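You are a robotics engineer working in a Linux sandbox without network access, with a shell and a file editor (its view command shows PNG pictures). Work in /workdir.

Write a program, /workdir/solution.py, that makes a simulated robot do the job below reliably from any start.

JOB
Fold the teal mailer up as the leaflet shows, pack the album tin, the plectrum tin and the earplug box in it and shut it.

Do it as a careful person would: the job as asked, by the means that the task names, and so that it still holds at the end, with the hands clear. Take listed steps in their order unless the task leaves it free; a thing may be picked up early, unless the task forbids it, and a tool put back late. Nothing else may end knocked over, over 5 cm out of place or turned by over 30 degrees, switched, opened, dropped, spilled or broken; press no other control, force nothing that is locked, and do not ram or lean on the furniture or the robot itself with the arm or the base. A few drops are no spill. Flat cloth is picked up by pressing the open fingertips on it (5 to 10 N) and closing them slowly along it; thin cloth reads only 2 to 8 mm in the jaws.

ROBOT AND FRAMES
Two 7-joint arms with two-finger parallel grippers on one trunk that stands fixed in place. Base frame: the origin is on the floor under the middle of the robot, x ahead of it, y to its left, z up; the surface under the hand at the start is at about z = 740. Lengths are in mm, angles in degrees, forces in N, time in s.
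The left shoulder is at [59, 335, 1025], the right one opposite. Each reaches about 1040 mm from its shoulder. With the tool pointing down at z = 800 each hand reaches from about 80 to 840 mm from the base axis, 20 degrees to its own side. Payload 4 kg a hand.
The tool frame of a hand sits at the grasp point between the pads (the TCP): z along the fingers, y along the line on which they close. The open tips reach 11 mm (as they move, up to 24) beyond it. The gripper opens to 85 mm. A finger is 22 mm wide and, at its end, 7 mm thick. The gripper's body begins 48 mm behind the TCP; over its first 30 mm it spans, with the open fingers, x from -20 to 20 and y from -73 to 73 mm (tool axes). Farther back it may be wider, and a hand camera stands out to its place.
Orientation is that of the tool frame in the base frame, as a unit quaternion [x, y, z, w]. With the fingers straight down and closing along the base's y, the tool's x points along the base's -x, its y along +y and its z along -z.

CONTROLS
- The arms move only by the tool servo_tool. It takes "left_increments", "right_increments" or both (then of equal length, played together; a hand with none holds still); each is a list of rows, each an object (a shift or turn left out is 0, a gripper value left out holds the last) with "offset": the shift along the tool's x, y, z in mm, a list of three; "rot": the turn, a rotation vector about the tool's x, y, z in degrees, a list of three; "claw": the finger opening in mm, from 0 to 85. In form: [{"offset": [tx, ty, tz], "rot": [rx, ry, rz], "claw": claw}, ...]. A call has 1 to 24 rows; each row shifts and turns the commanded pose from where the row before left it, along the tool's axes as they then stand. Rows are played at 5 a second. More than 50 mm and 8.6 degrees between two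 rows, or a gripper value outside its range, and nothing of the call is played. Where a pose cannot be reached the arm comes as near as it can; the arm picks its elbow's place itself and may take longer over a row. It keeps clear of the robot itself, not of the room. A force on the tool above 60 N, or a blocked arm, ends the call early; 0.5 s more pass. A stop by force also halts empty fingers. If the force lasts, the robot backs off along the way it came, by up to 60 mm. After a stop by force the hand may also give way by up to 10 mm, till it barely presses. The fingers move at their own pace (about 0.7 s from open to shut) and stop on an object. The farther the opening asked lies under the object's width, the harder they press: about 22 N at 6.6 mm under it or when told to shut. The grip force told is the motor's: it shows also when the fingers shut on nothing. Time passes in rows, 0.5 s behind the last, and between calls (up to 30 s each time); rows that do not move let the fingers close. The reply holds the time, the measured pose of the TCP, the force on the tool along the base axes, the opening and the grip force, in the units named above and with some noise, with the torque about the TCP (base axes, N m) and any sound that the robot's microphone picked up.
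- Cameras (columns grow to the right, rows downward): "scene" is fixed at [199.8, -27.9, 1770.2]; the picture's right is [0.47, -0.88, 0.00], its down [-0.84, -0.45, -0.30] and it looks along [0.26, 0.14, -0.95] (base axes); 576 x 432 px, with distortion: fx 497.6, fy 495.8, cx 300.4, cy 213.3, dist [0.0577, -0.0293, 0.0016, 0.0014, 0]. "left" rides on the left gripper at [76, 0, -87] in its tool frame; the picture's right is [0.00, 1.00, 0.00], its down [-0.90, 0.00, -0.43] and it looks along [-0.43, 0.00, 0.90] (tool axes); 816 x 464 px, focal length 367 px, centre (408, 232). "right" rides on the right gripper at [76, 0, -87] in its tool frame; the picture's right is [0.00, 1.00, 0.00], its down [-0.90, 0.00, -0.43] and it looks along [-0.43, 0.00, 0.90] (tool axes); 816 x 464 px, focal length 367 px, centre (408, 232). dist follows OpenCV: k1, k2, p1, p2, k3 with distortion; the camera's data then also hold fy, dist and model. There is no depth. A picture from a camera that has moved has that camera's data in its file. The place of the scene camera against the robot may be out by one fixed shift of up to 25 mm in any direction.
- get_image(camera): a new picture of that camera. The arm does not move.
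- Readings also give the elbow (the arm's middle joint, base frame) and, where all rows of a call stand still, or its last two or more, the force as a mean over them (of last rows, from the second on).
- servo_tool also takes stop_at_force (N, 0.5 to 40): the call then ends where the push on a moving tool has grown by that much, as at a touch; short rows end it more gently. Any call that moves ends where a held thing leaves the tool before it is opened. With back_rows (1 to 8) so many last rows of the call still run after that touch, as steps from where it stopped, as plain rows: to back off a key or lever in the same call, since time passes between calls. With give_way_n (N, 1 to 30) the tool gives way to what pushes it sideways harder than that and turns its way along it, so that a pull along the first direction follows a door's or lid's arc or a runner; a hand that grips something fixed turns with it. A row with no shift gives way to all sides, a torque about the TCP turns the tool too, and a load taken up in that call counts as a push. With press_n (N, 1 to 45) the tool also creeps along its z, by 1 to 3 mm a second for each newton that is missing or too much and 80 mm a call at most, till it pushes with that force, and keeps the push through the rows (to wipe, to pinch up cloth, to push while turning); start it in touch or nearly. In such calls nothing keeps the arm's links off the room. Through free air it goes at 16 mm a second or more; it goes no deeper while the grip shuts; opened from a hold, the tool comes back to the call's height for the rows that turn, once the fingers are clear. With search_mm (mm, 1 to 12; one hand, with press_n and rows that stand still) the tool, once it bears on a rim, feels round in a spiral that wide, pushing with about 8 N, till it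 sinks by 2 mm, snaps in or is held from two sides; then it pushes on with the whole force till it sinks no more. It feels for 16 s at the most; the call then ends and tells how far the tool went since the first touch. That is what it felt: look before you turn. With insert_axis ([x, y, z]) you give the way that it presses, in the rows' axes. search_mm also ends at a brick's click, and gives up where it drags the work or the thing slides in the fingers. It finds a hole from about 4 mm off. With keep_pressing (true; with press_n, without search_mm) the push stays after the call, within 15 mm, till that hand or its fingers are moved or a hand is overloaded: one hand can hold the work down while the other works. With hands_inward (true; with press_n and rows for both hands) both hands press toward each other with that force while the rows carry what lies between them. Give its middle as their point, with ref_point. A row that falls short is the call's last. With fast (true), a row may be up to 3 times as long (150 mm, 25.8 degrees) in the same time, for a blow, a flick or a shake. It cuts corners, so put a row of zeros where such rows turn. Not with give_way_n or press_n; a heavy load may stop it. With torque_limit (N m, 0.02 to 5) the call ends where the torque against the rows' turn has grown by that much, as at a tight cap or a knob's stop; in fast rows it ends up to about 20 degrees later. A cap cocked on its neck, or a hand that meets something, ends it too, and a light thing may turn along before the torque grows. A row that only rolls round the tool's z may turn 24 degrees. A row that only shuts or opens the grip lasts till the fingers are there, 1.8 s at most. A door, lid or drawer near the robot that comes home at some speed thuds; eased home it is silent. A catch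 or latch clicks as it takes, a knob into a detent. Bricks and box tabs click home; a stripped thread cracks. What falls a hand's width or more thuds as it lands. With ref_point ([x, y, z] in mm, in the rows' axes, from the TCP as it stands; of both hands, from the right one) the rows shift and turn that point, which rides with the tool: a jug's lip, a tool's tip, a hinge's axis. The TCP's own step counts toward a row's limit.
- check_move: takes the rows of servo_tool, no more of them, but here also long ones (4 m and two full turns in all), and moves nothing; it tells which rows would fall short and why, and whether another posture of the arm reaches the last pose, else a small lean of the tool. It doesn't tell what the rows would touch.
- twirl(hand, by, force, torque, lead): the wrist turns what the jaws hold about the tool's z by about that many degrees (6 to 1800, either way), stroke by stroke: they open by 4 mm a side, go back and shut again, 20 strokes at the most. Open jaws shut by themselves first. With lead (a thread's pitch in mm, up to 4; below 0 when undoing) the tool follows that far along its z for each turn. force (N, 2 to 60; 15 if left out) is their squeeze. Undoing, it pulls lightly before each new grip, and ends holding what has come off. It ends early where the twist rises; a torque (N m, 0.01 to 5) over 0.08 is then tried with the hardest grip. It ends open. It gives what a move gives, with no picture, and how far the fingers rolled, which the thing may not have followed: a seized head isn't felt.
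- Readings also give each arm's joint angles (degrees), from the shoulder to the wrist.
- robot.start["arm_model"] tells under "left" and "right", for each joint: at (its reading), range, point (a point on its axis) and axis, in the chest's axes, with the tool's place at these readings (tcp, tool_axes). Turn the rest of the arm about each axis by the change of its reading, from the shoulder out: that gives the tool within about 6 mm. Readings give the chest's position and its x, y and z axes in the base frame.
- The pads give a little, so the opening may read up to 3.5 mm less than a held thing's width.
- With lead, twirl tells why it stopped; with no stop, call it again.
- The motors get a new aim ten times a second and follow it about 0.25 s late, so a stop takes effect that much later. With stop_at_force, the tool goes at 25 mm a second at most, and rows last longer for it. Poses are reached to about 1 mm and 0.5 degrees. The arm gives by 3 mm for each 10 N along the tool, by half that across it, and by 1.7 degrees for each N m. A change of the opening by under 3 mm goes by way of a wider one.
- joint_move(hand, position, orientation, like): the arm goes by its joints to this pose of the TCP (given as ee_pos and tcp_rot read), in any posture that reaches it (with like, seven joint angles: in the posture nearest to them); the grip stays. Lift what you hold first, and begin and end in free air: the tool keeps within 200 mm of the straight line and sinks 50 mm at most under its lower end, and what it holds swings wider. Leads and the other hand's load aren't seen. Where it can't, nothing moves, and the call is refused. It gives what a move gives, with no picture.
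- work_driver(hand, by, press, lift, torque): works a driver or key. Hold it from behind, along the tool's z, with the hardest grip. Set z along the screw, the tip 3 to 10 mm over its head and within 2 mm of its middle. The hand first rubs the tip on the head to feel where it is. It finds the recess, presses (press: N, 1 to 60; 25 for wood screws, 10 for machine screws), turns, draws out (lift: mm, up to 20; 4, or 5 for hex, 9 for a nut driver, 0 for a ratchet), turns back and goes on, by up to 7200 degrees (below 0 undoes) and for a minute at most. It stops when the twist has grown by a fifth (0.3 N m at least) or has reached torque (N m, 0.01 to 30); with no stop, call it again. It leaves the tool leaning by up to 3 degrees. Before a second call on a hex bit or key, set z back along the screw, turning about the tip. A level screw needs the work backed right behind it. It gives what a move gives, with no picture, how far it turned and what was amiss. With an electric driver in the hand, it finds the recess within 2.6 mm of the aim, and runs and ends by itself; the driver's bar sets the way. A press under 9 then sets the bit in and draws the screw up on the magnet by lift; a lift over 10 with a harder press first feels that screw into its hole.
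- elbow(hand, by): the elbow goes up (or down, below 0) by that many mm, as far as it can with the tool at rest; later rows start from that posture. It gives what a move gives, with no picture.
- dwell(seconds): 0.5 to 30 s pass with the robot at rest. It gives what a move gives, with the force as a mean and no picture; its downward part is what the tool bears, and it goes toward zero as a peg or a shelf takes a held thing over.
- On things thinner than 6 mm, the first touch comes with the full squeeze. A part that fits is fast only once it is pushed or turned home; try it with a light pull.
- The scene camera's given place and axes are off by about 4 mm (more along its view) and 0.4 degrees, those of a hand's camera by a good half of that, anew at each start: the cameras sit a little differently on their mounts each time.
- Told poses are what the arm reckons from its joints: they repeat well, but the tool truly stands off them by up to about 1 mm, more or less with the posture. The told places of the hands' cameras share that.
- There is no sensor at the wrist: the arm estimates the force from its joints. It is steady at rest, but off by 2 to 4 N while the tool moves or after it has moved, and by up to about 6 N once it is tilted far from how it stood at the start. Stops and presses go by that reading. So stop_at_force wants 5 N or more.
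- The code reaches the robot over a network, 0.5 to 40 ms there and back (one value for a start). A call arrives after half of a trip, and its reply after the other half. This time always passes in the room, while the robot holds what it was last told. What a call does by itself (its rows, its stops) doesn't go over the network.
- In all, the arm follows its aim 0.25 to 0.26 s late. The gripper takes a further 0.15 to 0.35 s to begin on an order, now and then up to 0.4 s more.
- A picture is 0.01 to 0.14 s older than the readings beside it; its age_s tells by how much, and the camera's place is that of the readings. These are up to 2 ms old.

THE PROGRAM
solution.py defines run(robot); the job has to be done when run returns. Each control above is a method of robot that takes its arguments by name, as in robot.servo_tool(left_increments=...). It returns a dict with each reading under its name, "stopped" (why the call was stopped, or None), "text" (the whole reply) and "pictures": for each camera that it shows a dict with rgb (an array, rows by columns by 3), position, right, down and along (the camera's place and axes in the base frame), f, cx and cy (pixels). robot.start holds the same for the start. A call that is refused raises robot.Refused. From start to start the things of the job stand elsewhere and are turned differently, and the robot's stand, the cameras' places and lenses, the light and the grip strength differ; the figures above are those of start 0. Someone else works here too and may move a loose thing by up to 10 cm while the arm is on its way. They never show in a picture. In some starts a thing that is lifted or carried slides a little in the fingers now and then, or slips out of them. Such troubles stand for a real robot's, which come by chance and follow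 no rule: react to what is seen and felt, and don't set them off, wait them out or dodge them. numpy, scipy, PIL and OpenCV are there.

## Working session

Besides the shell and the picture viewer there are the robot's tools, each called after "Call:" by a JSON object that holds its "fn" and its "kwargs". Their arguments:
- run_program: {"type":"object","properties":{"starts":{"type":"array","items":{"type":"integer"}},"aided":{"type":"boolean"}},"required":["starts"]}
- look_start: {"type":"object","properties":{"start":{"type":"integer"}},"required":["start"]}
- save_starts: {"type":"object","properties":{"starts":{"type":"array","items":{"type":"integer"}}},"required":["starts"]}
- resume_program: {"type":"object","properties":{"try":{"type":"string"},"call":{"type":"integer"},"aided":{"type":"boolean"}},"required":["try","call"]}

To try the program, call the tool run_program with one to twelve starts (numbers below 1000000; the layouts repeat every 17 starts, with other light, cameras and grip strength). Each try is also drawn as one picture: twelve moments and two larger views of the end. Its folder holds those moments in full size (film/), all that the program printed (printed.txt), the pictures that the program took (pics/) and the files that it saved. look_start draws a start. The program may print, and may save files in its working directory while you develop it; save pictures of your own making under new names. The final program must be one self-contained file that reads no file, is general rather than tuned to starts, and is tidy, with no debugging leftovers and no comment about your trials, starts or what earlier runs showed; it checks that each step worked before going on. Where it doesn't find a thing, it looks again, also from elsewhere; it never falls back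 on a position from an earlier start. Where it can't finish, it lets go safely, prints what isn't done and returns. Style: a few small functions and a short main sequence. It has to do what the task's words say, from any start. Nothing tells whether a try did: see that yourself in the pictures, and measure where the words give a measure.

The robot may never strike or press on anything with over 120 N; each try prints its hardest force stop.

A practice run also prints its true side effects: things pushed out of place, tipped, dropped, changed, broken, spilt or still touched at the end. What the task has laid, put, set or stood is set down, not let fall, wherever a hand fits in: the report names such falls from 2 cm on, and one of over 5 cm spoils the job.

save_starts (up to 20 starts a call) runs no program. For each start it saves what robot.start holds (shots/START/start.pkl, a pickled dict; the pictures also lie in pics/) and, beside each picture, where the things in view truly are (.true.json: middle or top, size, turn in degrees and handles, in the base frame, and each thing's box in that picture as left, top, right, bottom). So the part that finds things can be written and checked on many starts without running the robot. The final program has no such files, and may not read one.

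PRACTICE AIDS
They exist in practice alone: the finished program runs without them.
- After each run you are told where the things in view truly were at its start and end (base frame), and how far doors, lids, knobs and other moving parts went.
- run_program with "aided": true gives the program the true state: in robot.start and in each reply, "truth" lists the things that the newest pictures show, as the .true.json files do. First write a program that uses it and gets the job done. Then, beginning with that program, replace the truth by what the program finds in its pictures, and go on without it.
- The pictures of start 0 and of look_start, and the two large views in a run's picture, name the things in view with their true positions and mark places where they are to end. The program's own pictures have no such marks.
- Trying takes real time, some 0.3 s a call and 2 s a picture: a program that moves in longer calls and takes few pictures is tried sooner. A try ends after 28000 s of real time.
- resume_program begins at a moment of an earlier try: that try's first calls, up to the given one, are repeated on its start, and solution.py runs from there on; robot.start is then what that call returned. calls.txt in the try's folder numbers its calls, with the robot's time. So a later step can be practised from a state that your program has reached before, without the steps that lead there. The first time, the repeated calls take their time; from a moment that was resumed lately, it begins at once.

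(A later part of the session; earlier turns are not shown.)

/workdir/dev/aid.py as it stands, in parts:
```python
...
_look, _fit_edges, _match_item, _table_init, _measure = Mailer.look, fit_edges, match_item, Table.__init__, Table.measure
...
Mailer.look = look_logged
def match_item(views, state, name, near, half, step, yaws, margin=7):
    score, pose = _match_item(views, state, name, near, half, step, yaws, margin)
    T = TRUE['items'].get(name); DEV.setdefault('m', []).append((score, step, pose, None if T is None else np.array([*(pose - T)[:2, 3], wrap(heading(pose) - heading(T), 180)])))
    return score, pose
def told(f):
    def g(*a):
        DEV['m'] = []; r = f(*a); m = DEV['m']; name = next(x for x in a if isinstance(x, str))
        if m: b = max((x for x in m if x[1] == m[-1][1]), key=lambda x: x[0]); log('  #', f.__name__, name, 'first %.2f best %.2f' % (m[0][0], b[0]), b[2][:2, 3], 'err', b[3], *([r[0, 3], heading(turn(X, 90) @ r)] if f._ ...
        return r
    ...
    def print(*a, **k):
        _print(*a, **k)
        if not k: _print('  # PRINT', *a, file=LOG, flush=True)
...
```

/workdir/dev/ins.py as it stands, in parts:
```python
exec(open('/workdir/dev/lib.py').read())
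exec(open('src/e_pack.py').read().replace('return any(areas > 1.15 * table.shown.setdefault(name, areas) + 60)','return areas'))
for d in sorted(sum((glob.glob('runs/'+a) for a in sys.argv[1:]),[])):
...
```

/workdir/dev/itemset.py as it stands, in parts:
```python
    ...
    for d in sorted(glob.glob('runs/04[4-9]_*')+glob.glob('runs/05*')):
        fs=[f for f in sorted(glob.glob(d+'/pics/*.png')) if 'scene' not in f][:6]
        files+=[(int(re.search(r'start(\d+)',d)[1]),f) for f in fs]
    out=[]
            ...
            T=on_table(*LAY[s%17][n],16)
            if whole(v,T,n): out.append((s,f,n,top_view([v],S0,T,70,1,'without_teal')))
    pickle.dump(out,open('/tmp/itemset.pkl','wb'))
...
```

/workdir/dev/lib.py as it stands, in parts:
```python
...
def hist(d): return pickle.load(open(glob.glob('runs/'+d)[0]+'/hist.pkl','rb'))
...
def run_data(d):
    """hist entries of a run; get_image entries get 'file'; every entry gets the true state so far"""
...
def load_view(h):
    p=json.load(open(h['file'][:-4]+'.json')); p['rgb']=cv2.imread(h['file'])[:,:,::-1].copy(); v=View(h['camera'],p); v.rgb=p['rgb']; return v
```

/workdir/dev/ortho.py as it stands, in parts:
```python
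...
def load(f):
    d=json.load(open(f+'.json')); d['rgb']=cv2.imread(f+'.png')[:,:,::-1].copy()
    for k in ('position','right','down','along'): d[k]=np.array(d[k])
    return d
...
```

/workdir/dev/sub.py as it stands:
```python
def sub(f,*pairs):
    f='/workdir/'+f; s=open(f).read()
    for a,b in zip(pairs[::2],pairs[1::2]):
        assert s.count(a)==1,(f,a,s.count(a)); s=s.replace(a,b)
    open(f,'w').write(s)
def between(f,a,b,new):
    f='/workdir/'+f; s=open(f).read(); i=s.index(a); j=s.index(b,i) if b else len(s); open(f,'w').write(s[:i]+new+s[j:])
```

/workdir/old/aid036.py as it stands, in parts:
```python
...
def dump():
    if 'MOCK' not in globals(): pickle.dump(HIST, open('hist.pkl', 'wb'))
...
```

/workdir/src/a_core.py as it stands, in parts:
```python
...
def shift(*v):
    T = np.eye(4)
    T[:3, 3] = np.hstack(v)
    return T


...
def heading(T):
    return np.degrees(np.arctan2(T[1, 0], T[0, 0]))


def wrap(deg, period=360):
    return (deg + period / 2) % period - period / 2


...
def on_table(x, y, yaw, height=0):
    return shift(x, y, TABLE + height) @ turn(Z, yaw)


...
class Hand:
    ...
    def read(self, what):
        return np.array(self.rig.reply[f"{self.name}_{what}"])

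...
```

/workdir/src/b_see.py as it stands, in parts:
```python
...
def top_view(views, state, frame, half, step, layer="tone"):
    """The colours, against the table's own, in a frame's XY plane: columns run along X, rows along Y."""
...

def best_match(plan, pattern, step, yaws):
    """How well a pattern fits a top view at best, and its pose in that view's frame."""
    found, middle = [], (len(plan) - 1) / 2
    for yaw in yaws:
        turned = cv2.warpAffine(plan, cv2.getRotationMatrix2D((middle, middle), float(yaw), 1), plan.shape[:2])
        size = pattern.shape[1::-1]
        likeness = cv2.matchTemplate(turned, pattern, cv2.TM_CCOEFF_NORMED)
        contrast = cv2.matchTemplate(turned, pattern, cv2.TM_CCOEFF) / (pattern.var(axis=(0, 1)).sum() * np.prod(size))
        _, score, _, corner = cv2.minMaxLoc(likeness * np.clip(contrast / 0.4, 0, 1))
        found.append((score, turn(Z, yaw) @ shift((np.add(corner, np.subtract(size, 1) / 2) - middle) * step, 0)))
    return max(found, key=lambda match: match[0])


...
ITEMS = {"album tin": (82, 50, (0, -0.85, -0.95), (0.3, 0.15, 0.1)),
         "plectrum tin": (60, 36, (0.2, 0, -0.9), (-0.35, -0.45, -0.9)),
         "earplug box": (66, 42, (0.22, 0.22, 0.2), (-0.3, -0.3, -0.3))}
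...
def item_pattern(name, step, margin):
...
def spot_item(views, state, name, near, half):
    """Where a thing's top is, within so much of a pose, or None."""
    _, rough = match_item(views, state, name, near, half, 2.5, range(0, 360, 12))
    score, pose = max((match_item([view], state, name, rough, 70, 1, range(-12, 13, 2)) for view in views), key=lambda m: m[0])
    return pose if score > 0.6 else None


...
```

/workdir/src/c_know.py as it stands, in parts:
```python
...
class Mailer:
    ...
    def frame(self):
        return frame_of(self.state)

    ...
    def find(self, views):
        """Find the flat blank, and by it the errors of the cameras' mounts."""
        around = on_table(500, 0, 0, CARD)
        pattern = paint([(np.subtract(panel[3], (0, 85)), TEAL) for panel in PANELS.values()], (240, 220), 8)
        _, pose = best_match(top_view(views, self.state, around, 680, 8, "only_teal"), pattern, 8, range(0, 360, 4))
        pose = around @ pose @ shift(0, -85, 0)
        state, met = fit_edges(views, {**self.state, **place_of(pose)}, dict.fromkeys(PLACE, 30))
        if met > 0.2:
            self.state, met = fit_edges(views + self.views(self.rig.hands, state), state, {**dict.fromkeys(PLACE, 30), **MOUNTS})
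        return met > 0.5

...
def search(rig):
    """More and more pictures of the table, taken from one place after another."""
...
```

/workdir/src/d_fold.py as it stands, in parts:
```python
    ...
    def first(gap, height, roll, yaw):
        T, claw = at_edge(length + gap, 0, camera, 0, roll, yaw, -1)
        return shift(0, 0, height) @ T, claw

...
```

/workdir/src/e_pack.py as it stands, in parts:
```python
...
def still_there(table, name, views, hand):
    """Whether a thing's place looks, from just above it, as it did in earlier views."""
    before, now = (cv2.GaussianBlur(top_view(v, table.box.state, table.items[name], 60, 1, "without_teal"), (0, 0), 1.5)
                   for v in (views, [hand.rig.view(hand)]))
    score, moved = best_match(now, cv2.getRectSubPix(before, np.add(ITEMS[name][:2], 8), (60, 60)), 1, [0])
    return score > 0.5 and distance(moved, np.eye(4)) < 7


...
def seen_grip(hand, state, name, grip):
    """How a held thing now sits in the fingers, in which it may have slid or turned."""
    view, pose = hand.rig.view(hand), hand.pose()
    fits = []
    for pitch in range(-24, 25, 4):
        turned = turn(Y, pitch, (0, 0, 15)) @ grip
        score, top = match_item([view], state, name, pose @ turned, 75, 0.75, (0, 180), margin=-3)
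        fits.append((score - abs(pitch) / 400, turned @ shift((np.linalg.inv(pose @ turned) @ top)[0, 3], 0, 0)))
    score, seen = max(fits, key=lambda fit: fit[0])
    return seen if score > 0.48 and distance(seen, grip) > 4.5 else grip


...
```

View /tmp/a.png

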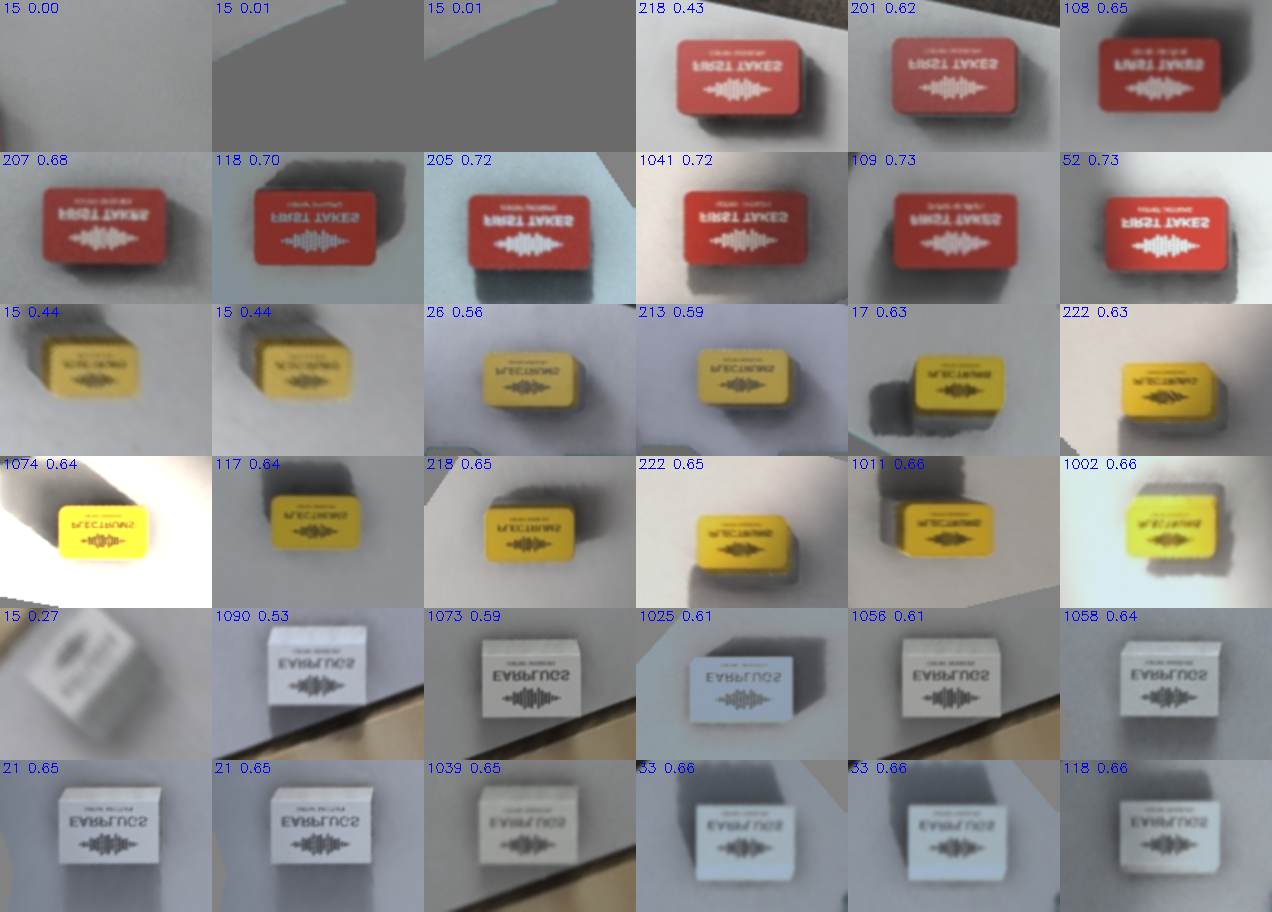

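```bash
cd /workdir && cat > dev/feat.py <<'E'
exec(open('/workdir/dev/itemset.py').read())
out=[o for o in pickle.load(open('/tmp/itemset.pkl','rb')) if not (o[0]==15 and 'runs' in o[1])]
def feat(p,step,sig,gain,lim):
    if sig is None: return p
    l=p.mean(2,keepdims=True); d=l-cv2.GaussianBlur(l,(0,0),sig/step,borderType=cv2.BORDER_REPLICATE)[...,None]
    return np.float32(p-l+gain*np.clip(d,-lim,lim))
VAR=[(None,1,9),(6,1,9),(4,1,9),(6,1,.15),(4,1,.12),(6,1,.08),(4,1,.06),(10,1,.12),(4,2,.08),(6,2,.08),(3,2,.06)]
if __name__=='__main__':
  for var in VAR:
    line=''
    for n in ITEMS:
        pat=feat(item_pattern(n,1,7),1,*var)
        sc=[best_match(feat(p,1,*var),pat,1,(-1,1))[0] for s,f,m,p in out if m==n]
        ng=[best_match(feat(p,1,*var),pat,1,(0,180))[0] for s,f,m,p in out[::3] if m!=n]
        line+=f' | {np.percentile(sc,[0,1,5,50]).round(2)} oth {max(ng):.2f}'
    print(var,line)
E
python3 dev/feat.py
```

```text
(None, 1, 9)  | [0.43 0.63 0.73 0.82] oth 0.28 | [0.56 0.64 0.69 0.83] oth 0.27 | [0.53 0.61 0.66 0.81] oth 0.29
(6, 1, 9)  | [0.69 0.8  0.83 0.86] oth 0.26 | [0.78 0.81 0.84 0.89] oth 0.22 | [0.56 0.59 0.66 0.81] oth 0.30
(4, 1, 9)  | [0.77 0.81 0.83 0.87] oth 0.25 | [0.8  0.83 0.86 0.9 ] oth 0.23 | [0.53 0.56 0.63 0.76] oth 0.26
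(6, 1, 0.15)  | [0.78 0.83 0.85 0.89] oth 0.27 | [0.8  0.84 0.87 0.9 ] oth 0.27 | [0.6  0.65 0.7  0.84] oth 0.19
(4, 1, 0.12)  | [0.83 0.86 0.87 0.9 ] oth 0.26 | [0.82 0.86 0.88 0.92] oth 0.29 | [0.6  0.63 0.66 0.79] oth 0.16
(6, 1, 0.08)  | [0.86 0.88 0.89 0.91] oth 0.27 | [0.84 0.88 0.89 0.92] oth 0.32 | [0.56 0.61 0.66 0.84] oth 0.12
(4, 1, 0.06)  | [0.89 0.9  0.9  0.92] oth 0.27 | [0.85 0.89 0.9  0.93] oth 0.33 | [0.54 0.59 0.64 0.8 ] oth 0.11
(10, 1, 0.12)  | [0.8  0.84 0.86 0.89] oth 0.29 | [0.8  0.85 0.87 0.9 ] oth 0.31 | [0.57 0.61 0.69 0.86] oth 0.12
(4, 2, 0.08)  | [0.75 0.79 0.82 0.86] oth 0.27 | [0.76 0.79 0.83 0.87] oth 0.23 | [0.61 0.64 0.67 0.8 ] oth 0.22
(6, 2, 0.08)  | [0.72 0.77 0.81 0.86] oth 0.29 | [0.74 0.78 0.82 0.86] oth 0.24 | [0.59 0.63 0.67 0.84] oth 0.20
(3, 2, 0.06)  | [0.82 0.84 0.85 0.88] oth 0.26 | [0.8  0.83 0.86 0.9 ] oth 0.27 | [0.59 0.61 0.64 0.76] oth 0.17
```

```bash
cd /workdir && cat > dev/feat2.py <<'E'
src=open('/workdir/dev/feat.py').read(); exec(src[:src.index("if __name__=='__main__':\n  for")])
cv2.setNumThreads(1)
var=eval(sys.argv[1])
res={n:[] for n in ITEMS}
for d in sorted(glob.glob('runs/04[89]_*')):
    s=int(re.search(r'start(\d+)',d)[1])
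    V=[lv(f) for f in [f for f in sorted(glob.glob(d+'/pics/*.png')) if '/000_' not in f][:4]]
    near=on_table(540,50,0,16); plan=feat(top_view(V,S0,near,700,2.5,'without_teal'),2.5,*var)
    for n in ITEMS:
        pat=feat(item_pattern(n,2.5,7),2.5,*var); fp=feat(item_pattern(n,1,7),1,*var)
        def fine(r): return max(best_match(feat(top_view([v],S0,r,70,1,'without_teal'),1,*var),fp,1,range(-12,13,3))[0] for v in V)
        c=np.int32((np.subtract(LAY[s%17][n][:2],(540,50))+700)/2.5)
        a,r=best_match(plan[c[1]-30:c[1]+31,c[0]-30:c[0]+31].copy(),pat,2.5,range(0,360,12)); r=near@shift(c*2.5-700,0)@r
        m=plan.copy(); cv2.circle(m,c,20,(0,0,0),-1)
        b,q=best_match(m,pat,2.5,range(0,360,12)); q=near@q
        res[n].append((a,fine(r),b,fine(q),s,*q[:2,3]))
np.set_printoptions(suppress=True,precision=2)
for n in ITEMS:
    R=np.array(res[n]); print(var,n,'true rough min',R[:,0].min().round(2),'fine min',R[:,1].min().round(2),'| false rough max',R[:,2].max().round(2),'fine max',R[R[:,3].argmax(),3:])
E
(python3 dev/feat2.py "(None,1,9)"; python3 dev/feat2.py "(6,1,.15)") > /tmp/f1 & (python3 dev/feat2.py "(6,1.5,.12)"; python3 dev/feat2.py "(8,1.5,.15)") > /tmp/f2; wait; cat /tmp/f1 /tmp/f2
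```

```text
(None, 1, 9) album tin true rough min 0.43 fine min 0.43 | false rough max 0.38 fine max [  0.41 203.   545.44 697.79]
(None, 1, 9) plectrum tin true rough min 0.67 fine min 0.57 | false rough max 0.46 fine max [  0.42 204.   577.59 694.6 ]
(None, 1, 9) earplug box true rough min 0.64 fine min 0.66 | false rough max 0.6 fine max [  0.6  220.   989.04  82.35]
(6, 1, 0.15) album tin true rough min 0.71 fine min 0.73 | false rough max 0.44 fine max [  0.46 215.   468.07 689.01]
(6, 1, 0.15) plectrum tin true rough min 0.79 fine min 0.62 | false rough max 0.61 fine max [  0.58 218.   459.18 694.79]
(6, 1, 0.15) earplug box true rough min 0.64 fine min 0.76 | false rough max 0.54 fine max [   0.51  209.    335.53 -340.77]
(6, 1.5, 0.12) album tin true rough min 0.64 fine min 0.7 | false rough max 0.42 fine max [  0.43 215.   468.07 689.01]
(6, 1.5, 0.12) plectrum tin true rough min 0.76 fine min 0.6 | false rough max 0.55 fine max [  0.53 218.   459.18 694.79]
(6, 1.5, 0.12) earplug box true rough min 0.64 fine min 0.76 | false rough max 0.56 fine max [   0.54  212.    383.06 -486.53]
(8, 1.5, 0.15) album tin true rough min 0.6 fine min 0.68 | false rough max 0.41 fine max [  0.42 215.   468.07 689.01]
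(8, 1.5, 0.15) plectrum tin true rough min 0.73 fine min 0.58 | false rough max 0.5 fine max [  0.47 215.   456.73 694.27]
(8, 1.5, 0.15) earplug box true rough min 0.69 fine min 0.78 | false rough max 0.58 fine max [   0.55  220.    383.58 -481.56]
```

```bash
cd /workdir && sed -i "s/'fine min',R\[:,1\].min().round(2)/'fine min',np.sort(R[:,1])[:3],R[R[:,1].argmin(),4]/" dev/feat2.py && (python3 dev/feat2.py "(4,2,.1)"; python3 dev/feat2.py "(4,3,.07)") > /tmp/f1 & (python3 dev/feat2.py "(3,2.5,.1)"; python3 dev/feat2.py "(4,1.5,.2)") > /tmp/f2; wait; cat /tmp/f1 /tmp/f2
```

```text
(4, 2, 0.1) album tin true rough min 0.64 fine min [0.7  0.72 0.76] 209.0 | false rough max 0.37 fine max [  0.39 215.   468.07 689.01]
(4, 2, 0.1) plectrum tin true rough min 0.75 fine min [0.6  0.83 0.84] 211.0 | false rough max 0.56 fine max [  0.53 218.   459.18 694.79]
(4, 2, 0.1) earplug box true rough min 0.53 fine min [0.7  0.72 0.72] 206.0 | false rough max 0.51 fine max [   0.49  207.    707.49 -292.3 ]
(4, 3, 0.07) album tin true rough min 0.59 fine min [0.69 0.69 0.72] 209.0 | false rough max 0.32 fine max [  0.37 215.   468.07 689.01]
(4, 3, 0.07) plectrum tin true rough min 0.72 fine min [0.57 0.78 0.8 ] 211.0 | false rough max 0.51 fine max [  0.49 218.   459.18 694.79]
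(4, 3, 0.07) earplug box true rough min 0.52 fine min [0.71 0.72 0.73] 206.0 | false rough max 0.52 fine max [   0.48  207.    707.49 -292.3 ]
(3, 2.5, 0.1) album tin true rough min 0.62 fine min [0.69 0.71 0.74] 209.0 | false rough max 0.32 fine max [  0.34 215.   465.63 688.49]
(3, 2.5, 0.1) plectrum tin true rough min 0.74 fine min [0.58 0.8  0.82] 211.0 | false rough max 0.56 fine max [  0.51 218.   459.18 694.79]
(3, 2.5, 0.1) earplug box true rough min 0.43 fine min [0.63 0.66 0.67] 206.0 | false rough max 0.5 fine max [   0.46  207.    707.49 -292.3 ]
(4, 1.5, 0.2) album tin true rough min 0.64 fine min [0.71 0.71 0.78] 218.0 | false rough max 0.38 fine max [  0.37 215.   465.63 688.49]
(4, 1.5, 0.2) plectrum tin true rough min 0.76 fine min [0.61 0.83 0.84] 211.0 | false rough max 0.56 fine max [  0.53 218.   459.18 694.79]
(4, 1.5, 0.2) earplug box true rough min 0.54 fine min [0.67 0.7  0.71] 206.0 | false rough max 0.54 fine max [   0.48  207.    707.49 -292.3 ]
```

```bash
cd /workdir && grep -n "best_match\|match_item" src/*.py dev/aid.py dev/m0.py | cut -c1-170 && cat > /tmp/e.py <<'E'
exec(open('dev/sub.py').read())
sub('src/b_see.py',
'''def best_match(plan, pattern, step, yaws):
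    """How well a pattern fits a top view at best, and its pose in that view's frame."""''',
'''def best_matches(plan, pattern, step, yaws):
    """For each yaw, how well a pattern fits a top view and its pose in that view's frame. The best comes first."""''',
'''    return max(found, key=lambda match: match[0])
''','''    return sorted(found, key=lambda match: -match[0])


def unshaded(plan, step):
    """A top view with its hues and fine detail, but without the broad changes of light and shade."""
    light = plan.mean(2)
    detail = light - cv2.GaussianBlur(light, (0, 0), 7 / step, borderType=cv2.BORDER_REPLICATE)
    return plan + (np.clip(1.5 * detail, -0.2, 0.2) - light)[..., None]
''',
'''def match_item(views, state, name, near, half, step, yaws, margin=7):
    """How well a thing's top is seen in a frame's plane, and its pose."""
    plan = top_view(views, state, near, half, step, "without_teal")
    score, pose = best_match(plan, item_pattern(name, step, margin), step, yaws)
    return score, near @ pose
''','''def match_item(views, state, name, near, half, step, yaws):
    """The likeliest poses of a thing's top in a frame's plane, each with how well it is seen there."""
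    plan, pattern = top_view(views, state, near, half, step, "without_teal"), item_pattern(name, step, 7)
    return [(score, near @ pose) for score, pose in best_matches(unshaded(plan, step), unshaded(pattern, step), step, yaws)[:4]]
''',
'''    _, rough = match_item(views, state, name, near, half, 2.5, range(0, 360, 12))
    score, pose = max((match_item([view], state, name, rough, 70, 1, range(-12, 13, 2)) for view in views), key=lambda m: m[0])
''','''    fits = [match_item([view], state, name, rough, 70, 1, range(-12, 13, 2))[0]
            for _, rough in match_item(views, state, name, near, half, 2.5, range(0, 360, 12)) for view in views]
    score, pose = max(fits, key=lambda fit: fit[0])
''')
sub('src/c_know.py','_, pose = best_match(top_view(views, self.state, around, 680, 8, "only_teal"), pattern, 8, range(0, 360, 4))',
'_, pose = best_matches(top_view(views, self.state, around, 680, 8, "only_teal"), pattern, 8, range(0, 360, 4))[0]')
sub('src/e_pack.py','best_match(now, cv2.getRectSubPix(before, np.add(ITEMS[name][:2], 8), (60, 60)), 1, [0])','best_matches(now, cv2.getRectSubPix(before, np.add(ITEMS[name][:2], 8), (60, 60)), 1, [0])[0]',
'''        score, top = match_item([view], state, name, pose @ turned, 75, 0.75, (0, 180), margin=-3)
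        fits.append((score - abs(pitch) / 400, turned @ shift((np.linalg.inv(pose @ turned) @ top)[0, 3], 0, 0)))
''','''        plan = top_view([view], state, pose @ turned, 75, 0.75, "without_teal")
        score, slid = best_matches(plan, item_pattern(name, 0.75, -3), 0.75, (0, 180))[0]
        fits.append((score - abs(pitch) / 400, turned @ shift(slid[0, 3], 0, 0)))
''')
E
python3 /tmp/e.py && cat dev/aid.py | head -80 && cat dev/m0.py dev/build.py
```

```text
src/b_see.py:166:def best_match(plan, pattern, step, yaws):
src/b_see.py:197:def match_item(views, state, name, near, half, step, yaws, margin=7):
src/b_see.py:200:    score, pose = best_match(plan, item_pattern(name, step, margin), step, yaws)
src/b_see.py:206:    _, rough = match_item(views, state, name, near, half, 2.5, range(0, 360, 12))
src/b_see.py:207:    score, pose = max((match_item([view], state, name, rough, 70, 1, range(-12, 13, 2)) for view in views), key=lambda m: m[0])
src/c_know.py:35:        _, pose = best_match(top_view(views, self.state, around, 680, 8, "only_teal"), pattern, 8, range(0, 360, 4))
src/e_pack.py:75:    score, moved = best_match(now, cv2.getRectSubPix(before, np.add(ITEMS[name][:2], 8), (60, 60)), 1, [0])
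src/e_pack.py:124:        score, top = match_item([view], state, name, pose @ turned, 75, 0.75, (0, 180), margin=-3)
dev/aid.py:62:_look, _fit_edges, _match_item, _table_init, _measure = Mailer.look, fit_edges, match_item, Table.__init__, Table.measure
dev/aid.py:75:def match_item(views, state, name, near, half, step, yaws, margin=7):
dev/aid.py:76:    score, pose = _match_item(views, state, name, near, half, step, yaws, margin)

# ================= practice only: logging and true state
import pickle, sys
LOG = sys.stdout if 'MOCK' in globals() else open('log.txt', 'w')
def log(*a):
    print(*[' '.join('%.1f' % v for v in x).join('[]') if isinstance(x, np.ndarray) else '%.1f' % x if isinstance(x, float) else x for x in a], file=LOG, flush=True)
TRUE_NAMES = {'front wall': 'front', 'back wall': 'back', 'lid': 'lid', 'tuck flap': 'flap'}
for _s in ('left', 'right'):
    TRUE_NAMES.update({f'{_s} {a}': f'{_s} {b}' for a, b in {'front ear': 'front ear', 'back ear': 'back ear', 'lid wing': 'wing', 'outer wall': 'wall', 'wall top': 'top', 'inner wall': 'inner'}.items()})
SHORT = {n: n if ' ' not in n else n[0].upper() + {'front ear': 'fe', 'back ear': 'be'}.get(n.split(' ', 1)[1], n.split()[1]) for n in PANELS}
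def true_state(reply):
    if 'mock' in reply:
        T, folds, items = reply['mock']
        return on_table(*T[:2, 3], heading(T)), folds, items, np.degrees(np.arccos(min(1, T[2, 2])))
    things = {t['name']: t for t in reply.get('truth') or []}
    if 'teal mailer' not in things: return None, {TRUE_NAMES[n[12:]]: t['now'] for n, t in things.items() if n[12:] in TRUE_NAMES}, {}, 0
    parts = {TRUE_NAMES[n[12:]]: t for n, t in things.items() if n[12:] in TRUE_NAMES}
    folds = {n: t['now'] for n, t in parts.items()}
    m = things['teal mailer']; a = [0j]; b = [complex(*m['centre'][:2])]; poses = panel_poses(np.eye(4), folds)
    for n, t in parts.items():
        p = PANELS[n][0]
        while p in folds: p = PANELS[p][0]
        if p != 'floor': continue
        y = {'front ear': -90.2, 'back ear': 90.2, 'wing': 175.9}.get(n.split(' ', 1)[-1], PANELS[n][1][1])
        a.append(complex(*apply(poses[n], (PANELS[n][1][0], y, 1.3))[:2])); b.append(complex(*t['pivot'][:2]))
    a, b = np.array(a), np.array(b); q = np.sum((b - b.mean()) * np.conj(a - a.mean())) + 3300 * np.exp(1j * np.radians(m['yaw'])); q /= abs(q); o = b.mean() - q * a.mean()
    items = {n: shift(t['centre']) @ turn(Z, t['yaw']) @ turn(X, t['tilt']) for n, t in things.items() if n in ('album tin', 'plectrum tin', 'earplug box')}
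    return on_table(o.real, o.imag, np.degrees(np.angle(q))), folds, items, m['tilt']
_call = Rig.call
HIST = []; SEEN = {}; TRUE = {'F': None, 'folds': {}, 'items': {}}; DEV = {}
def logged(self, control, **kw):
    r = _call(self, control, **kw); F, folds, items, tilt = true_state(r)
    TRUE['folds'].update(folds); TRUE['items'].update(items); TRUE['F'] = F if F is not None else TRUE['F']
    box, table = DEV.get('box'), DEV.get('table')
    if HIST and box is not None: HIST[-1].update(state={k: float(v) for k, v in box.state.items()}, table=pickle.dumps({k: v for k, v in vars(table).items() if k != 'box'}))
    HIST.append({'n': CALL0 + len(HIST) + 1, 'control': control, 'reply': {k: v for k, v in r.items() if k not in ('pictures', 'arm_model')}, 'aim': {h.name: (h.aim.tolist(), float(h.claw)) for h in self.hands}, 'camera': kw.get('camera'),
                 'where': [f.f_code.co_name for f in iter_frames() if f.f_code.co_name not in ('logged', 'chaos_play', 'play', 'go', 'wait', '<genexpr>', '<listcomp>', 'iter_frames', 'view', 'views', 'look_logged')][:3]})
    out = [HIST[-1]['n'], '%.0fs' % r['clock'], HIST[-1]['where'][0]]
    G = F if F is not None else box.frame if box is not None else np.eye(4)
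    for h in self.hands:
        if h.name + '_increments' in kw and out[2] not in ('look', 'search'):
            w = float(h.read('gripper_width'))
            out += [h.name[0].upper(), apply(np.linalg.inv(G) @ h.pose(), (0, 0, tip_reach(w))), 'e', G[:3, :3].T @ (h.pose() - h.aim)[:3, 3], 'w', w]
            if 'mock' not in r: out += ['F', G[:3, :3].T @ h.read('wrist_force')]
    if F is not None:
        now = np.array([*F[:2, 3], heading(F), tilt])
        if np.abs(now - SEEN.get('pose', 0)).max() > 1.2: out += ['BOX', now]; SEEN['pose'] = now
    for n, a in folds.items():
        if abs(a - SEEN.get(n, 0)) > 1.5: out.append('%s=%.0f' % (SHORT[n], a)); SEEN[n] = a
    for n, T in items.items():
        if n not in SEEN or distance(T, SEEN[n]) > 4: out += [n[:3], T[:3, 3] - TABLE * Z]; SEEN[n] = T
    out += ['!' + l[:170] for l in r['text'].split('\n') if l and not l.startswith(('left_', 'right_', 'chest', 'clock', 'taken')) and 'joints allow' not in l and 'mean' not in l]
    out += ['{%s %.0f}' % kv for kv in r.get('notes', {}).items() if kv[0][0] == '!' or ('pad' not in kv[0] and 'finger' not in kv[0] and kv[1] > .05)]
    if len(out) > 3: log(*out)
    return r
def iter_frames():
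    f = sys._getframe()
    while f: yield f; f = f.f_back
Rig.call = logged
def truth_now():
    return {**TRUE['folds'], **(place_of(TRUE['F']) if TRUE['F'] is not None else {})}
_look, _fit_edges, _match_item, _table_init, _measure = Mailer.look, fit_edges, match_item, Table.__init__, Table.measure
METS = []
def fit_edges(*a):
    s, met = _fit_edges(*a); METS.append('%.2f' % met); return s, met
def look_logged(self, hand=None, *outcomes):
    METS.clear(); expect = outcomes[0] if outcomes else {}
    try: _look(self, hand, *outcomes)
    finally:
        HIST[-1]['look'] = outcomes, 2
        t = truth_now(); err = {k: wrap(self[k] - t[k]) for k in t}
        log('  # met', max(METS, default=0), 'place', np.array([self[k] for k in PLACE]), *['%s:%.0f' % (SHORT[k], self[k]) for k in dict.fromkeys([*dict(expect), 'front', 'back']) if k in FOLDS and abs(self[k]) > 3],
            *(['err', np.array([err.get(k, 99) for k in PLACE]), *['%s%+.1f' % (SHORT[k], e) for k, e in err.items() if k in FOLDS and abs(e) > (1 if k in ('front', 'back') else 7)]] if t else []))
Mailer.look = look_logged
def match_item(views, state, name, near, half, step, yaws, margin=7):
    score, pose = _match_item(views, state, name, near, half, step, yaws, margin)
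    T = TRUE['items'].get(name); DEV.setdefault('m', []).append((score, step, pose, None if T is None else np.array([*(pose - T)[:2, 3], wrap(heading(pose) - heading(T), 180)])))
    return score, pose
def told(f):
    def g(*a):
"""build.py main.py [try call] : solution.py = src parts + aid + dev main"""
import sys,glob,pickle,os
os.chdir('/workdir')
def source(main):
    return ''.join(open(f).read() for f in sorted(glob.glob('src/*.py')))+open('dev/aid.py').read()+open(main).read()
if __name__=='__main__':
    s=source(sys.argv[1])
    if len(sys.argv)>2:
        d=(glob.glob('runs/'+sys.argv[2]) or glob.glob('runs/%03d_*'%int(sys.argv[2])))[0]; n=int(sys.argv[3]); h=next(h for h in pickle.load(open(d+'/hist.pkl','rb')) if h['n']==n)
        s+='\nCALL0=%d\nRESUME=%r\n'%(n,{k:h[k] for k in ('aim','state','table')}); print(os.path.basename(d),n)
    open('solution.py','w').write(s); compile(s,'s','exec')
```

```bash
cd /workdir && sed -n 79,110p dev/aid.py | cut -c1-260
```

```text
def told(f):
    def g(*a):
        DEV['m'] = []; r = f(*a); m = DEV['m']; name = next(x for x in a if isinstance(x, str))
        if m: b = max((x for x in m if x[1] == m[-1][1]), key=lambda x: x[0]); log('  #', f.__name__, name, 'first %.2f best %.2f' % (m[0][0], b[0]), b[2][:2, 3], 'err', b[3], *([r[0, 3], heading(turn(X, 90) @ r)] if f.__name__ == 'seen_grip' else []))
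        return r
    return g
spot_item, seen_grip, seen_inside = map(told, (spot_item, seen_grip, seen_inside))
def measure(self, views):
    _measure(self, views); log('  # table', float(self.front), float(self.right), [p[:2, 3].round().tolist() for p in self.places()], 'mounts', np.array([self.box[k] for k in MOUNTS]), METS)
Table.measure = measure
def table_init(self, box):
    _table_init(self, box); DEV.update(box=box, table=self)
    if RESUME:
        for h in box.rig.hands: h.aim, h.claw = np.array(RESUME['aim'][h.name][0]), RESUME['aim'][h.name][1]
        box.state.update(RESUME['state']); vars(self).update(pickle.loads(RESUME['table'])); self.packed = self.packed if isinstance(self.packed, dict) else dict.fromkeys(self.packed, True)
Table.__init__ = table_init
CALL0 = 0; RESUME = None
_print = print
if 'MOCK' in globals():
    Rig.view = lambda *a: None
    def _look(self, hand=None, *outcomes):
        self.state.update(truth_now()); self.views([hand] if hand else self.rig.hands, self.state)
        if hand: self.views([hand], self.state, True)
        self.state.update(truth_now())
    Mailer.look = _look
    Mailer.find = lambda self, views: self.state.update(truth_now()) or self.views(self.rig.hands, self.state)
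    def _measure(self, views):
        self.front, self.right = MOCK; self.clutter = np.vstack([np.mgrid[500:800:20, 170:600:20].reshape(2, -1).T, np.mgrid[120:380:20, 1020:1200:20].reshape(2, -1).T]) + MOCK
    def spot_item(views, state, name, *a): T = TRUE['items'][name]; return on_table(*T[:2, 3], heading(T), 16)
    def seen_grip(hand, state, name, grip): return grip
    def still_there(*a): return True
    def seen_inside(table, hand, name): table.box.rig.views({hand: table.box.frame @ shift(0, -20, 170) @ attitude(270, 8)}); table.box.look()
```

```bash
cd /workdir && cat > /tmp/e.py <<'E'
exec(open('dev/sub.py').read())
sub('dev/aid.py','''def match_item(views, state, name, near, half, step, yaws, margin=7):
    score, pose = _match_item(views, state, name, near, half, step, yaws, margin)
''','''def match_item(views, state, name, near, half, step, yaws):
    found = _match_item(views, state, name, near, half, step, yaws); score, pose = found[0]
''','''    return score, pose
def told''','''    return found
def told''')
E
python3 /tmp/e.py
cat > dev/regr.py <<'E'
exec(open('/workdir/dev/lib.py').read())
cv2.setNumThreads(1)
def old(views,state,name,near,half):
    def m(vs,near,half,step,yaws):
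        s,p=best_matches(top_view(vs,state,near,half,step,'without_teal'),item_pattern(name,step,7),step,yaws)[0]; return s,near@p
    r=m(views,near,half,2.5,range(0,360,12))[1]; return m(views,r,70,1,range(-12,13,2))
def new(views,state,name,near,half):
    return max([match_item(views,state,name,r,70,1,range(-12,13,2))[0] for _,r in match_item(views,state,name,near,half,2.5,range(0,360,12))],key=lambda f:f[0])
out=[]
ds=[d for d in sorted(glob.glob('runs/*')) if os.path.exists(d+'/hist.pkl') and int(d[5:8])>=30]
for d in ds[int(sys.argv[1])::2]:
    try: H=run_data(d[5:])
    except Exception as e: continue
    for h in H:
        if h['control']=='get_image' and h['where'][0] in('close_in',) and 'state' in h:
            v=load_view(h); A=np.array(h['aim'][h['camera']][0]); near=on_table(*A[:2,3],heading(A),16)
            for n,T in h['items'].items():
                dist=np.linalg.norm((T-near)[:2,3])
                if dist>150 and h['n']%4: continue
                o,w=old([v],h['state'],n,near,220),new([v],h['state'],n,near,220)
                e=lambda P:(np.linalg.norm((P-T)[:2,3]),abs(wrap(heading(P)-heading(T),180)))
                out.append((h['file'],n,dist,np.degrees(np.arccos(T[2,2])),T[2,3],o[0],*e(o[1]),w[0],*e(w[1])))
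pickle.dump(out,open(f'/tmp/regr{sys.argv[1]}.pkl','wb'))
E
python3 dev/regr.py 0 & python3 dev/regr.py 1; wait
cat > dev/regr2.py <<'E'
import pickle,numpy as np
np.set_printoptions(suppress=True,precision=2,linewidth=200)
O=sum((pickle.load(open(f'/tmp/regr{i}.pkl','rb')) for i in (0,1)),[])
for n in ('album tin','plectrum tin','earplug box'):
    R=np.array([o[2:] for o in O if o[1]==n]); g=R[(R[:,0]<40)&(R[:,1]<5)]; print(n,len(R),len(g))
    print(' old score',np.percentile(g[:,3],[0,3,50]),'pos',np.percentile(g[:,4],[50,95,100]),'yaw',np.percentile(g[:,5],[50,95,100]))
    print(' new score',np.percentile(g[:,6],[0,3,50]),'pos',np.percentile(g[:,7],[50,95,100]),'yaw',np.percentile(g[:,8],[50,95,100]))
for o in O:
    if (o[3]>20 and o[2]<150) or (o[9]>8 and o[8]>.48): print(o[0][5:-4].replace('pics/',''),o[1][:3],np.array(o[2:]))
E
python3 dev/regr2.py
```

```text
album tin 181 80
 old score [0.62 0.64 0.81] pos [1.47 2.99 3.49] yaw [0.53 2.   2.  ]
 new score [0.71 0.73 0.86] pos [1.29 2.98 3.44] yaw [0. 1. 1.]
plectrum tin 187 73
 old score [0.48 0.48 0.8 ] pos [1.45 2.99 7.29] yaw [1. 2. 2.]
 new score [0.67 0.67 0.86] pos [1.45 2.95 7.45] yaw [0.36 1.   1.47]
earplug box 155 69
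 old score [0.49 0.67 0.79] pos [ 1.85  4.07 81.36] yaw [1.  2.  2.3]
 new score [0.74 0.84 0.87] pos [ 2.    3.95 82.62] yaw [0. 1. 2.]
042_start15/330_left alb [  6.97 180.   748.     0.25  64.23  50.58   0.23  66.56  50.58]
042_start15/343_left alb [ 74.49 180.   748.     0.14  66.84  72.58   0.14  67.9   54.58]
042_start15/348_left alb [ 73.75 180.   748.     0.14  67.42  72.58   0.13  68.58  48.58]
042_start15/353_left alb [ 73.75 180.   748.     0.14  67.42  72.58   0.14  68.24  54.58]
042_start15/359_left alb [ 73.75 180.   748.     0.15  67.91  72.58   0.13  69.07  48.58]
042_start15/371_left alb [ 73.75 180.   748.     0.14  67.79  70.58   0.13  67.81  58.58]
042_start15/388_left alb [105.47 180.   748.     0.15  62.94  36.89   0.06  65.63  26.89]
042_start15/388_left ple [ 58.71 180.   748.     0.12  36.46  22.11   0.03  21.52   0.11]
042_start15/405_left alb [105.34 180.   748.     0.16 162.8   47.04   0.1  160.76  45.04]
042_start15/405_left ple [ 55.51 180.   748.     0.14  19.75  19.04   0.02  27.67  30.96]
042_start15/418_left ple [  1.49 180.   748.     0.14 227.87  84.44   0.02 115.08  41.56]
042_start15/423_left ple [  2.44 180.   748.     0.19 235.02  84.44   0.02 123.8   50.44]
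042_start15/439_left alb [127.12 180.   748.     0.2  188.13  45.23   0.13 187.38  45.23]
042_start15/439_left ple [ 59.91 180.   748.     0.14  18.08   3.23   0.02  30.95   2.77]
044_start15/280_left alb [ 28.99 180.   748.     0.08  64.28  89.78   0.05  10.83   0.22]
044_start15/380_right ear [ 54.69 180.   748.     0.59   3.01   0.37   0.76   3.01   0.37]
044_start15/392_right ple [ 21.93  28.   759.     0.35   1.01   0.4    0.58   0.71   0.4 ]
044_start15/392_right ear [ 93.88 180.   748.     0.4  194.32   0.6    0.46   5.01   1.4 ]
044_start15/405_right ear [ 68.56 180.   748.     0.68   5.08   1.4    0.78   4.44   0.6 ]
044_start15/428_right ear [ 36.03 180.   818.     0.45 115.21   0.09   0.49 115.78   0.09]
044_start15/441_left ple [ 20.42  27.   758.     0.36   6.05   0.47   0.61   5.48   0.47]
044_start15/441_left ear [117.22 180.   748.     0.35  47.95  88.47   0.27  91.97   1.53]
045_start21/272_left alb [149.81  90.   768.     0.23  27.56  89.72   0.16  14.07   1.72]
045_start21/272_left ple [131.56  90.   761.     0.25  16.89   1.72   0.19  19.38   1.72]
045_start23/268_left alb [ 34.44 180.   748.     0.15 219.48  85.18   0.19 174.83   6.82]
045_start23/328_left alb [ 37.7  180.   748.     0.09  21.01  87.84   0.1  205.82   8.16]
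045_start23/342_left alb [  3.   180.   748.     0.08 235.25  72.     0.1  231.96  24.  ]
045_start23/388_left ple [ 29.52 180.   748.     0.14 155.29   4.21   0.02 166.53  85.79]
045_start23/401_left ple [ 11.02 180.   748.     0.11 139.13   2.     0.02  30.11  10.  ]
045_start33/333_right ear [ 51.31 180.   748.     0.42 124.05  85.8    0.74   2.12   0.2 ]
045_start33/347_right ear [  8.92 180.   748.     0.58   2.05   0.     0.74   1.09   0.  ]
045_start33/370_right ple [189.6    0.   767.     0.35  19.39   2.3    0.63  17.58   0.3 ]
046_start105/220_left ear [670.38   0.   748.     0.49 747.45  90.     0.52 747.59  90.  ]
047_start110/317_right ple [192.98   0.   767.     0.37  17.87   1.7    0.61  16.39   0.3 ]
043_start15/269_left alb [ 20.78 180.   748.     0.09  12.07   2.28   0.04  25.19  79.72]
043_start15/316_left alb [ 34.39 180.   748.     0.1    8.31   1.37   0.04   9.47   0.63]
045_start19/272_right ple [192.82   0.   767.     0.5   15.73   0.2    0.75  15.73   0.2 ]
045_start19/309_right ear [ 39.02   0.   818.     0.49  81.36   1.67   0.74  82.62   1.67]
045_start19/323_right ear [ 20.52 180.   748.     0.64   4.17   0.     0.74   4.04   0.  ]
045_start26/320_left ple [ 66.77 180.   748.     0.28 258.18  78.19   0.17 257.05  89.81]
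045_start26/343_left ple [ 80.83 180.   748.     0.27 278.83   6.89   0.17 277.05   1.11]
045_start26/403_left ple [ 56.05  90.   758.     0.28 141.82  71.59   0.17 140.28  61.59]
045_start26/417_left ple [ 26.04  90.   758.     0.2    7.18   0.     0.15  22.22   0.  ]
045_start26/419_left ple [ 29.54  90.   758.     0.28  19.25   0.     0.22  19.74   0.  ]
045_start28/028_left ple [ 58.09  90.   758.     0.29   6.73  13.     0.26   7.73  17.  ]
045_start28/031_left ple [  3.07  90.   758.     0.25   7.1    3.     0.16   7.97   1.  ]
045_start28/268_left alb [ 21.76 180.   748.     0.14  16.15   1.98   0.17 263.13  73.98]
045_start28/268_left ear [571.86   0.   748.     0.27 554.74  12.98   0.48 554.78  12.98]
045_start28/282_left alb [  7.59 180.   748.     0.11  16.37   1.     0.04  17.74   1.  ]
045_start28/304_left ple [  3.95  90.   758.     0.25   7.23   1.     0.16   7.65   1.  ]
045_start28/312_left ple [  4.3   90.   758.     0.27 204.44  83.     0.16   7.68   1.  ]
045_start28/321_left ple [ 32.84  90.   758.     0.21   7.2   19.     0.19  17.72   1.  ]
045_start28/329_left ple [ 27.24  90.   758.     0.26 171.06  87.     0.14  19.77   1.  ]
045_start28/338_left ple [ 63.86  90.   758.     0.27   7.06  13.     0.25   7.65  15.  ]
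045_start28/346_left ple [ 54.9   90.   758.     0.24 148.8   87.05   0.13  21.05   0.95]
045_start28/365_left ple [  4.85  90.   758.     0.25   7.7    1.     0.16   8.72   1.  ]
045_start28/373_left ple [  4.3   90.   758.     0.24   6.4    1.     0.16   7.75   1.  ]
045_start28/435_left alb [ 49.05 180.   751.     0.22  12.15   0.     0.25  11.83   2.  ]
045_start28/457_left alb [ 78.58 180.   751.     0.21  13.25   6.     0.28  11.69   4.  ]
045_start28/457_left ple [ 72.22   0.   767.     0.49   9.16   3.     0.71   9.22   1.  ]
045_start28/490_left alb [ 20.18 180.   751.     0.21  12.59   2.     0.24  12.91   4.  ]
045_start28/511_left alb [ 48.94 180.   751.     0.2   12.45   2.     0.23  12.6    4.  ]
045_start28/533_left alb [ 78.31 180.   751.     0.26  12.34   2.     0.28  10.88   2.  ]
045_start28/533_left ple [ 72.94   0.   767.     0.5    8.19   1.     0.71   8.22   1.  ]
045_start28/565_left alb [ 20.1  180.   751.     0.21  12.34   4.     0.24  12.47   4.  ]
045_start28/587_left alb [ 49.07 180.   751.     0.15  28.78  86.     0.25  12.03   2.  ]
045_start28/609_left alb [ 78.62 180.   751.     0.22  13.58   6.     0.27  11.66   4.  ]
045_start28/609_left ple [ 73.02   0.   767.     0.51   8.54   3.     0.72   8.59   1.  ]
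045_start28/641_left alb [ 19.56 180.   751.     0.22  11.79   4.     0.24  12.01   4.  ]
045_start28/662_left alb [ 49.76 180.   751.     0.2   14.02   3.     0.26  11.59   1.  ]
045_start28/684_left alb [ 78.24 180.   751.     0.26  13.25   1.     0.28  12.37   3.  ]
045_start28/684_left ple [ 73.     0.   767.     0.49   8.17   2.     0.71   8.84   0.  ]
047_start111/020_left ear [502.26   0.   748.     0.51 453.64  52.     0.51 453.83  52.  ]
```

```bash
cd /workdir
python3 dev/build.py dev/m0.py
```

```text
(no output)
```

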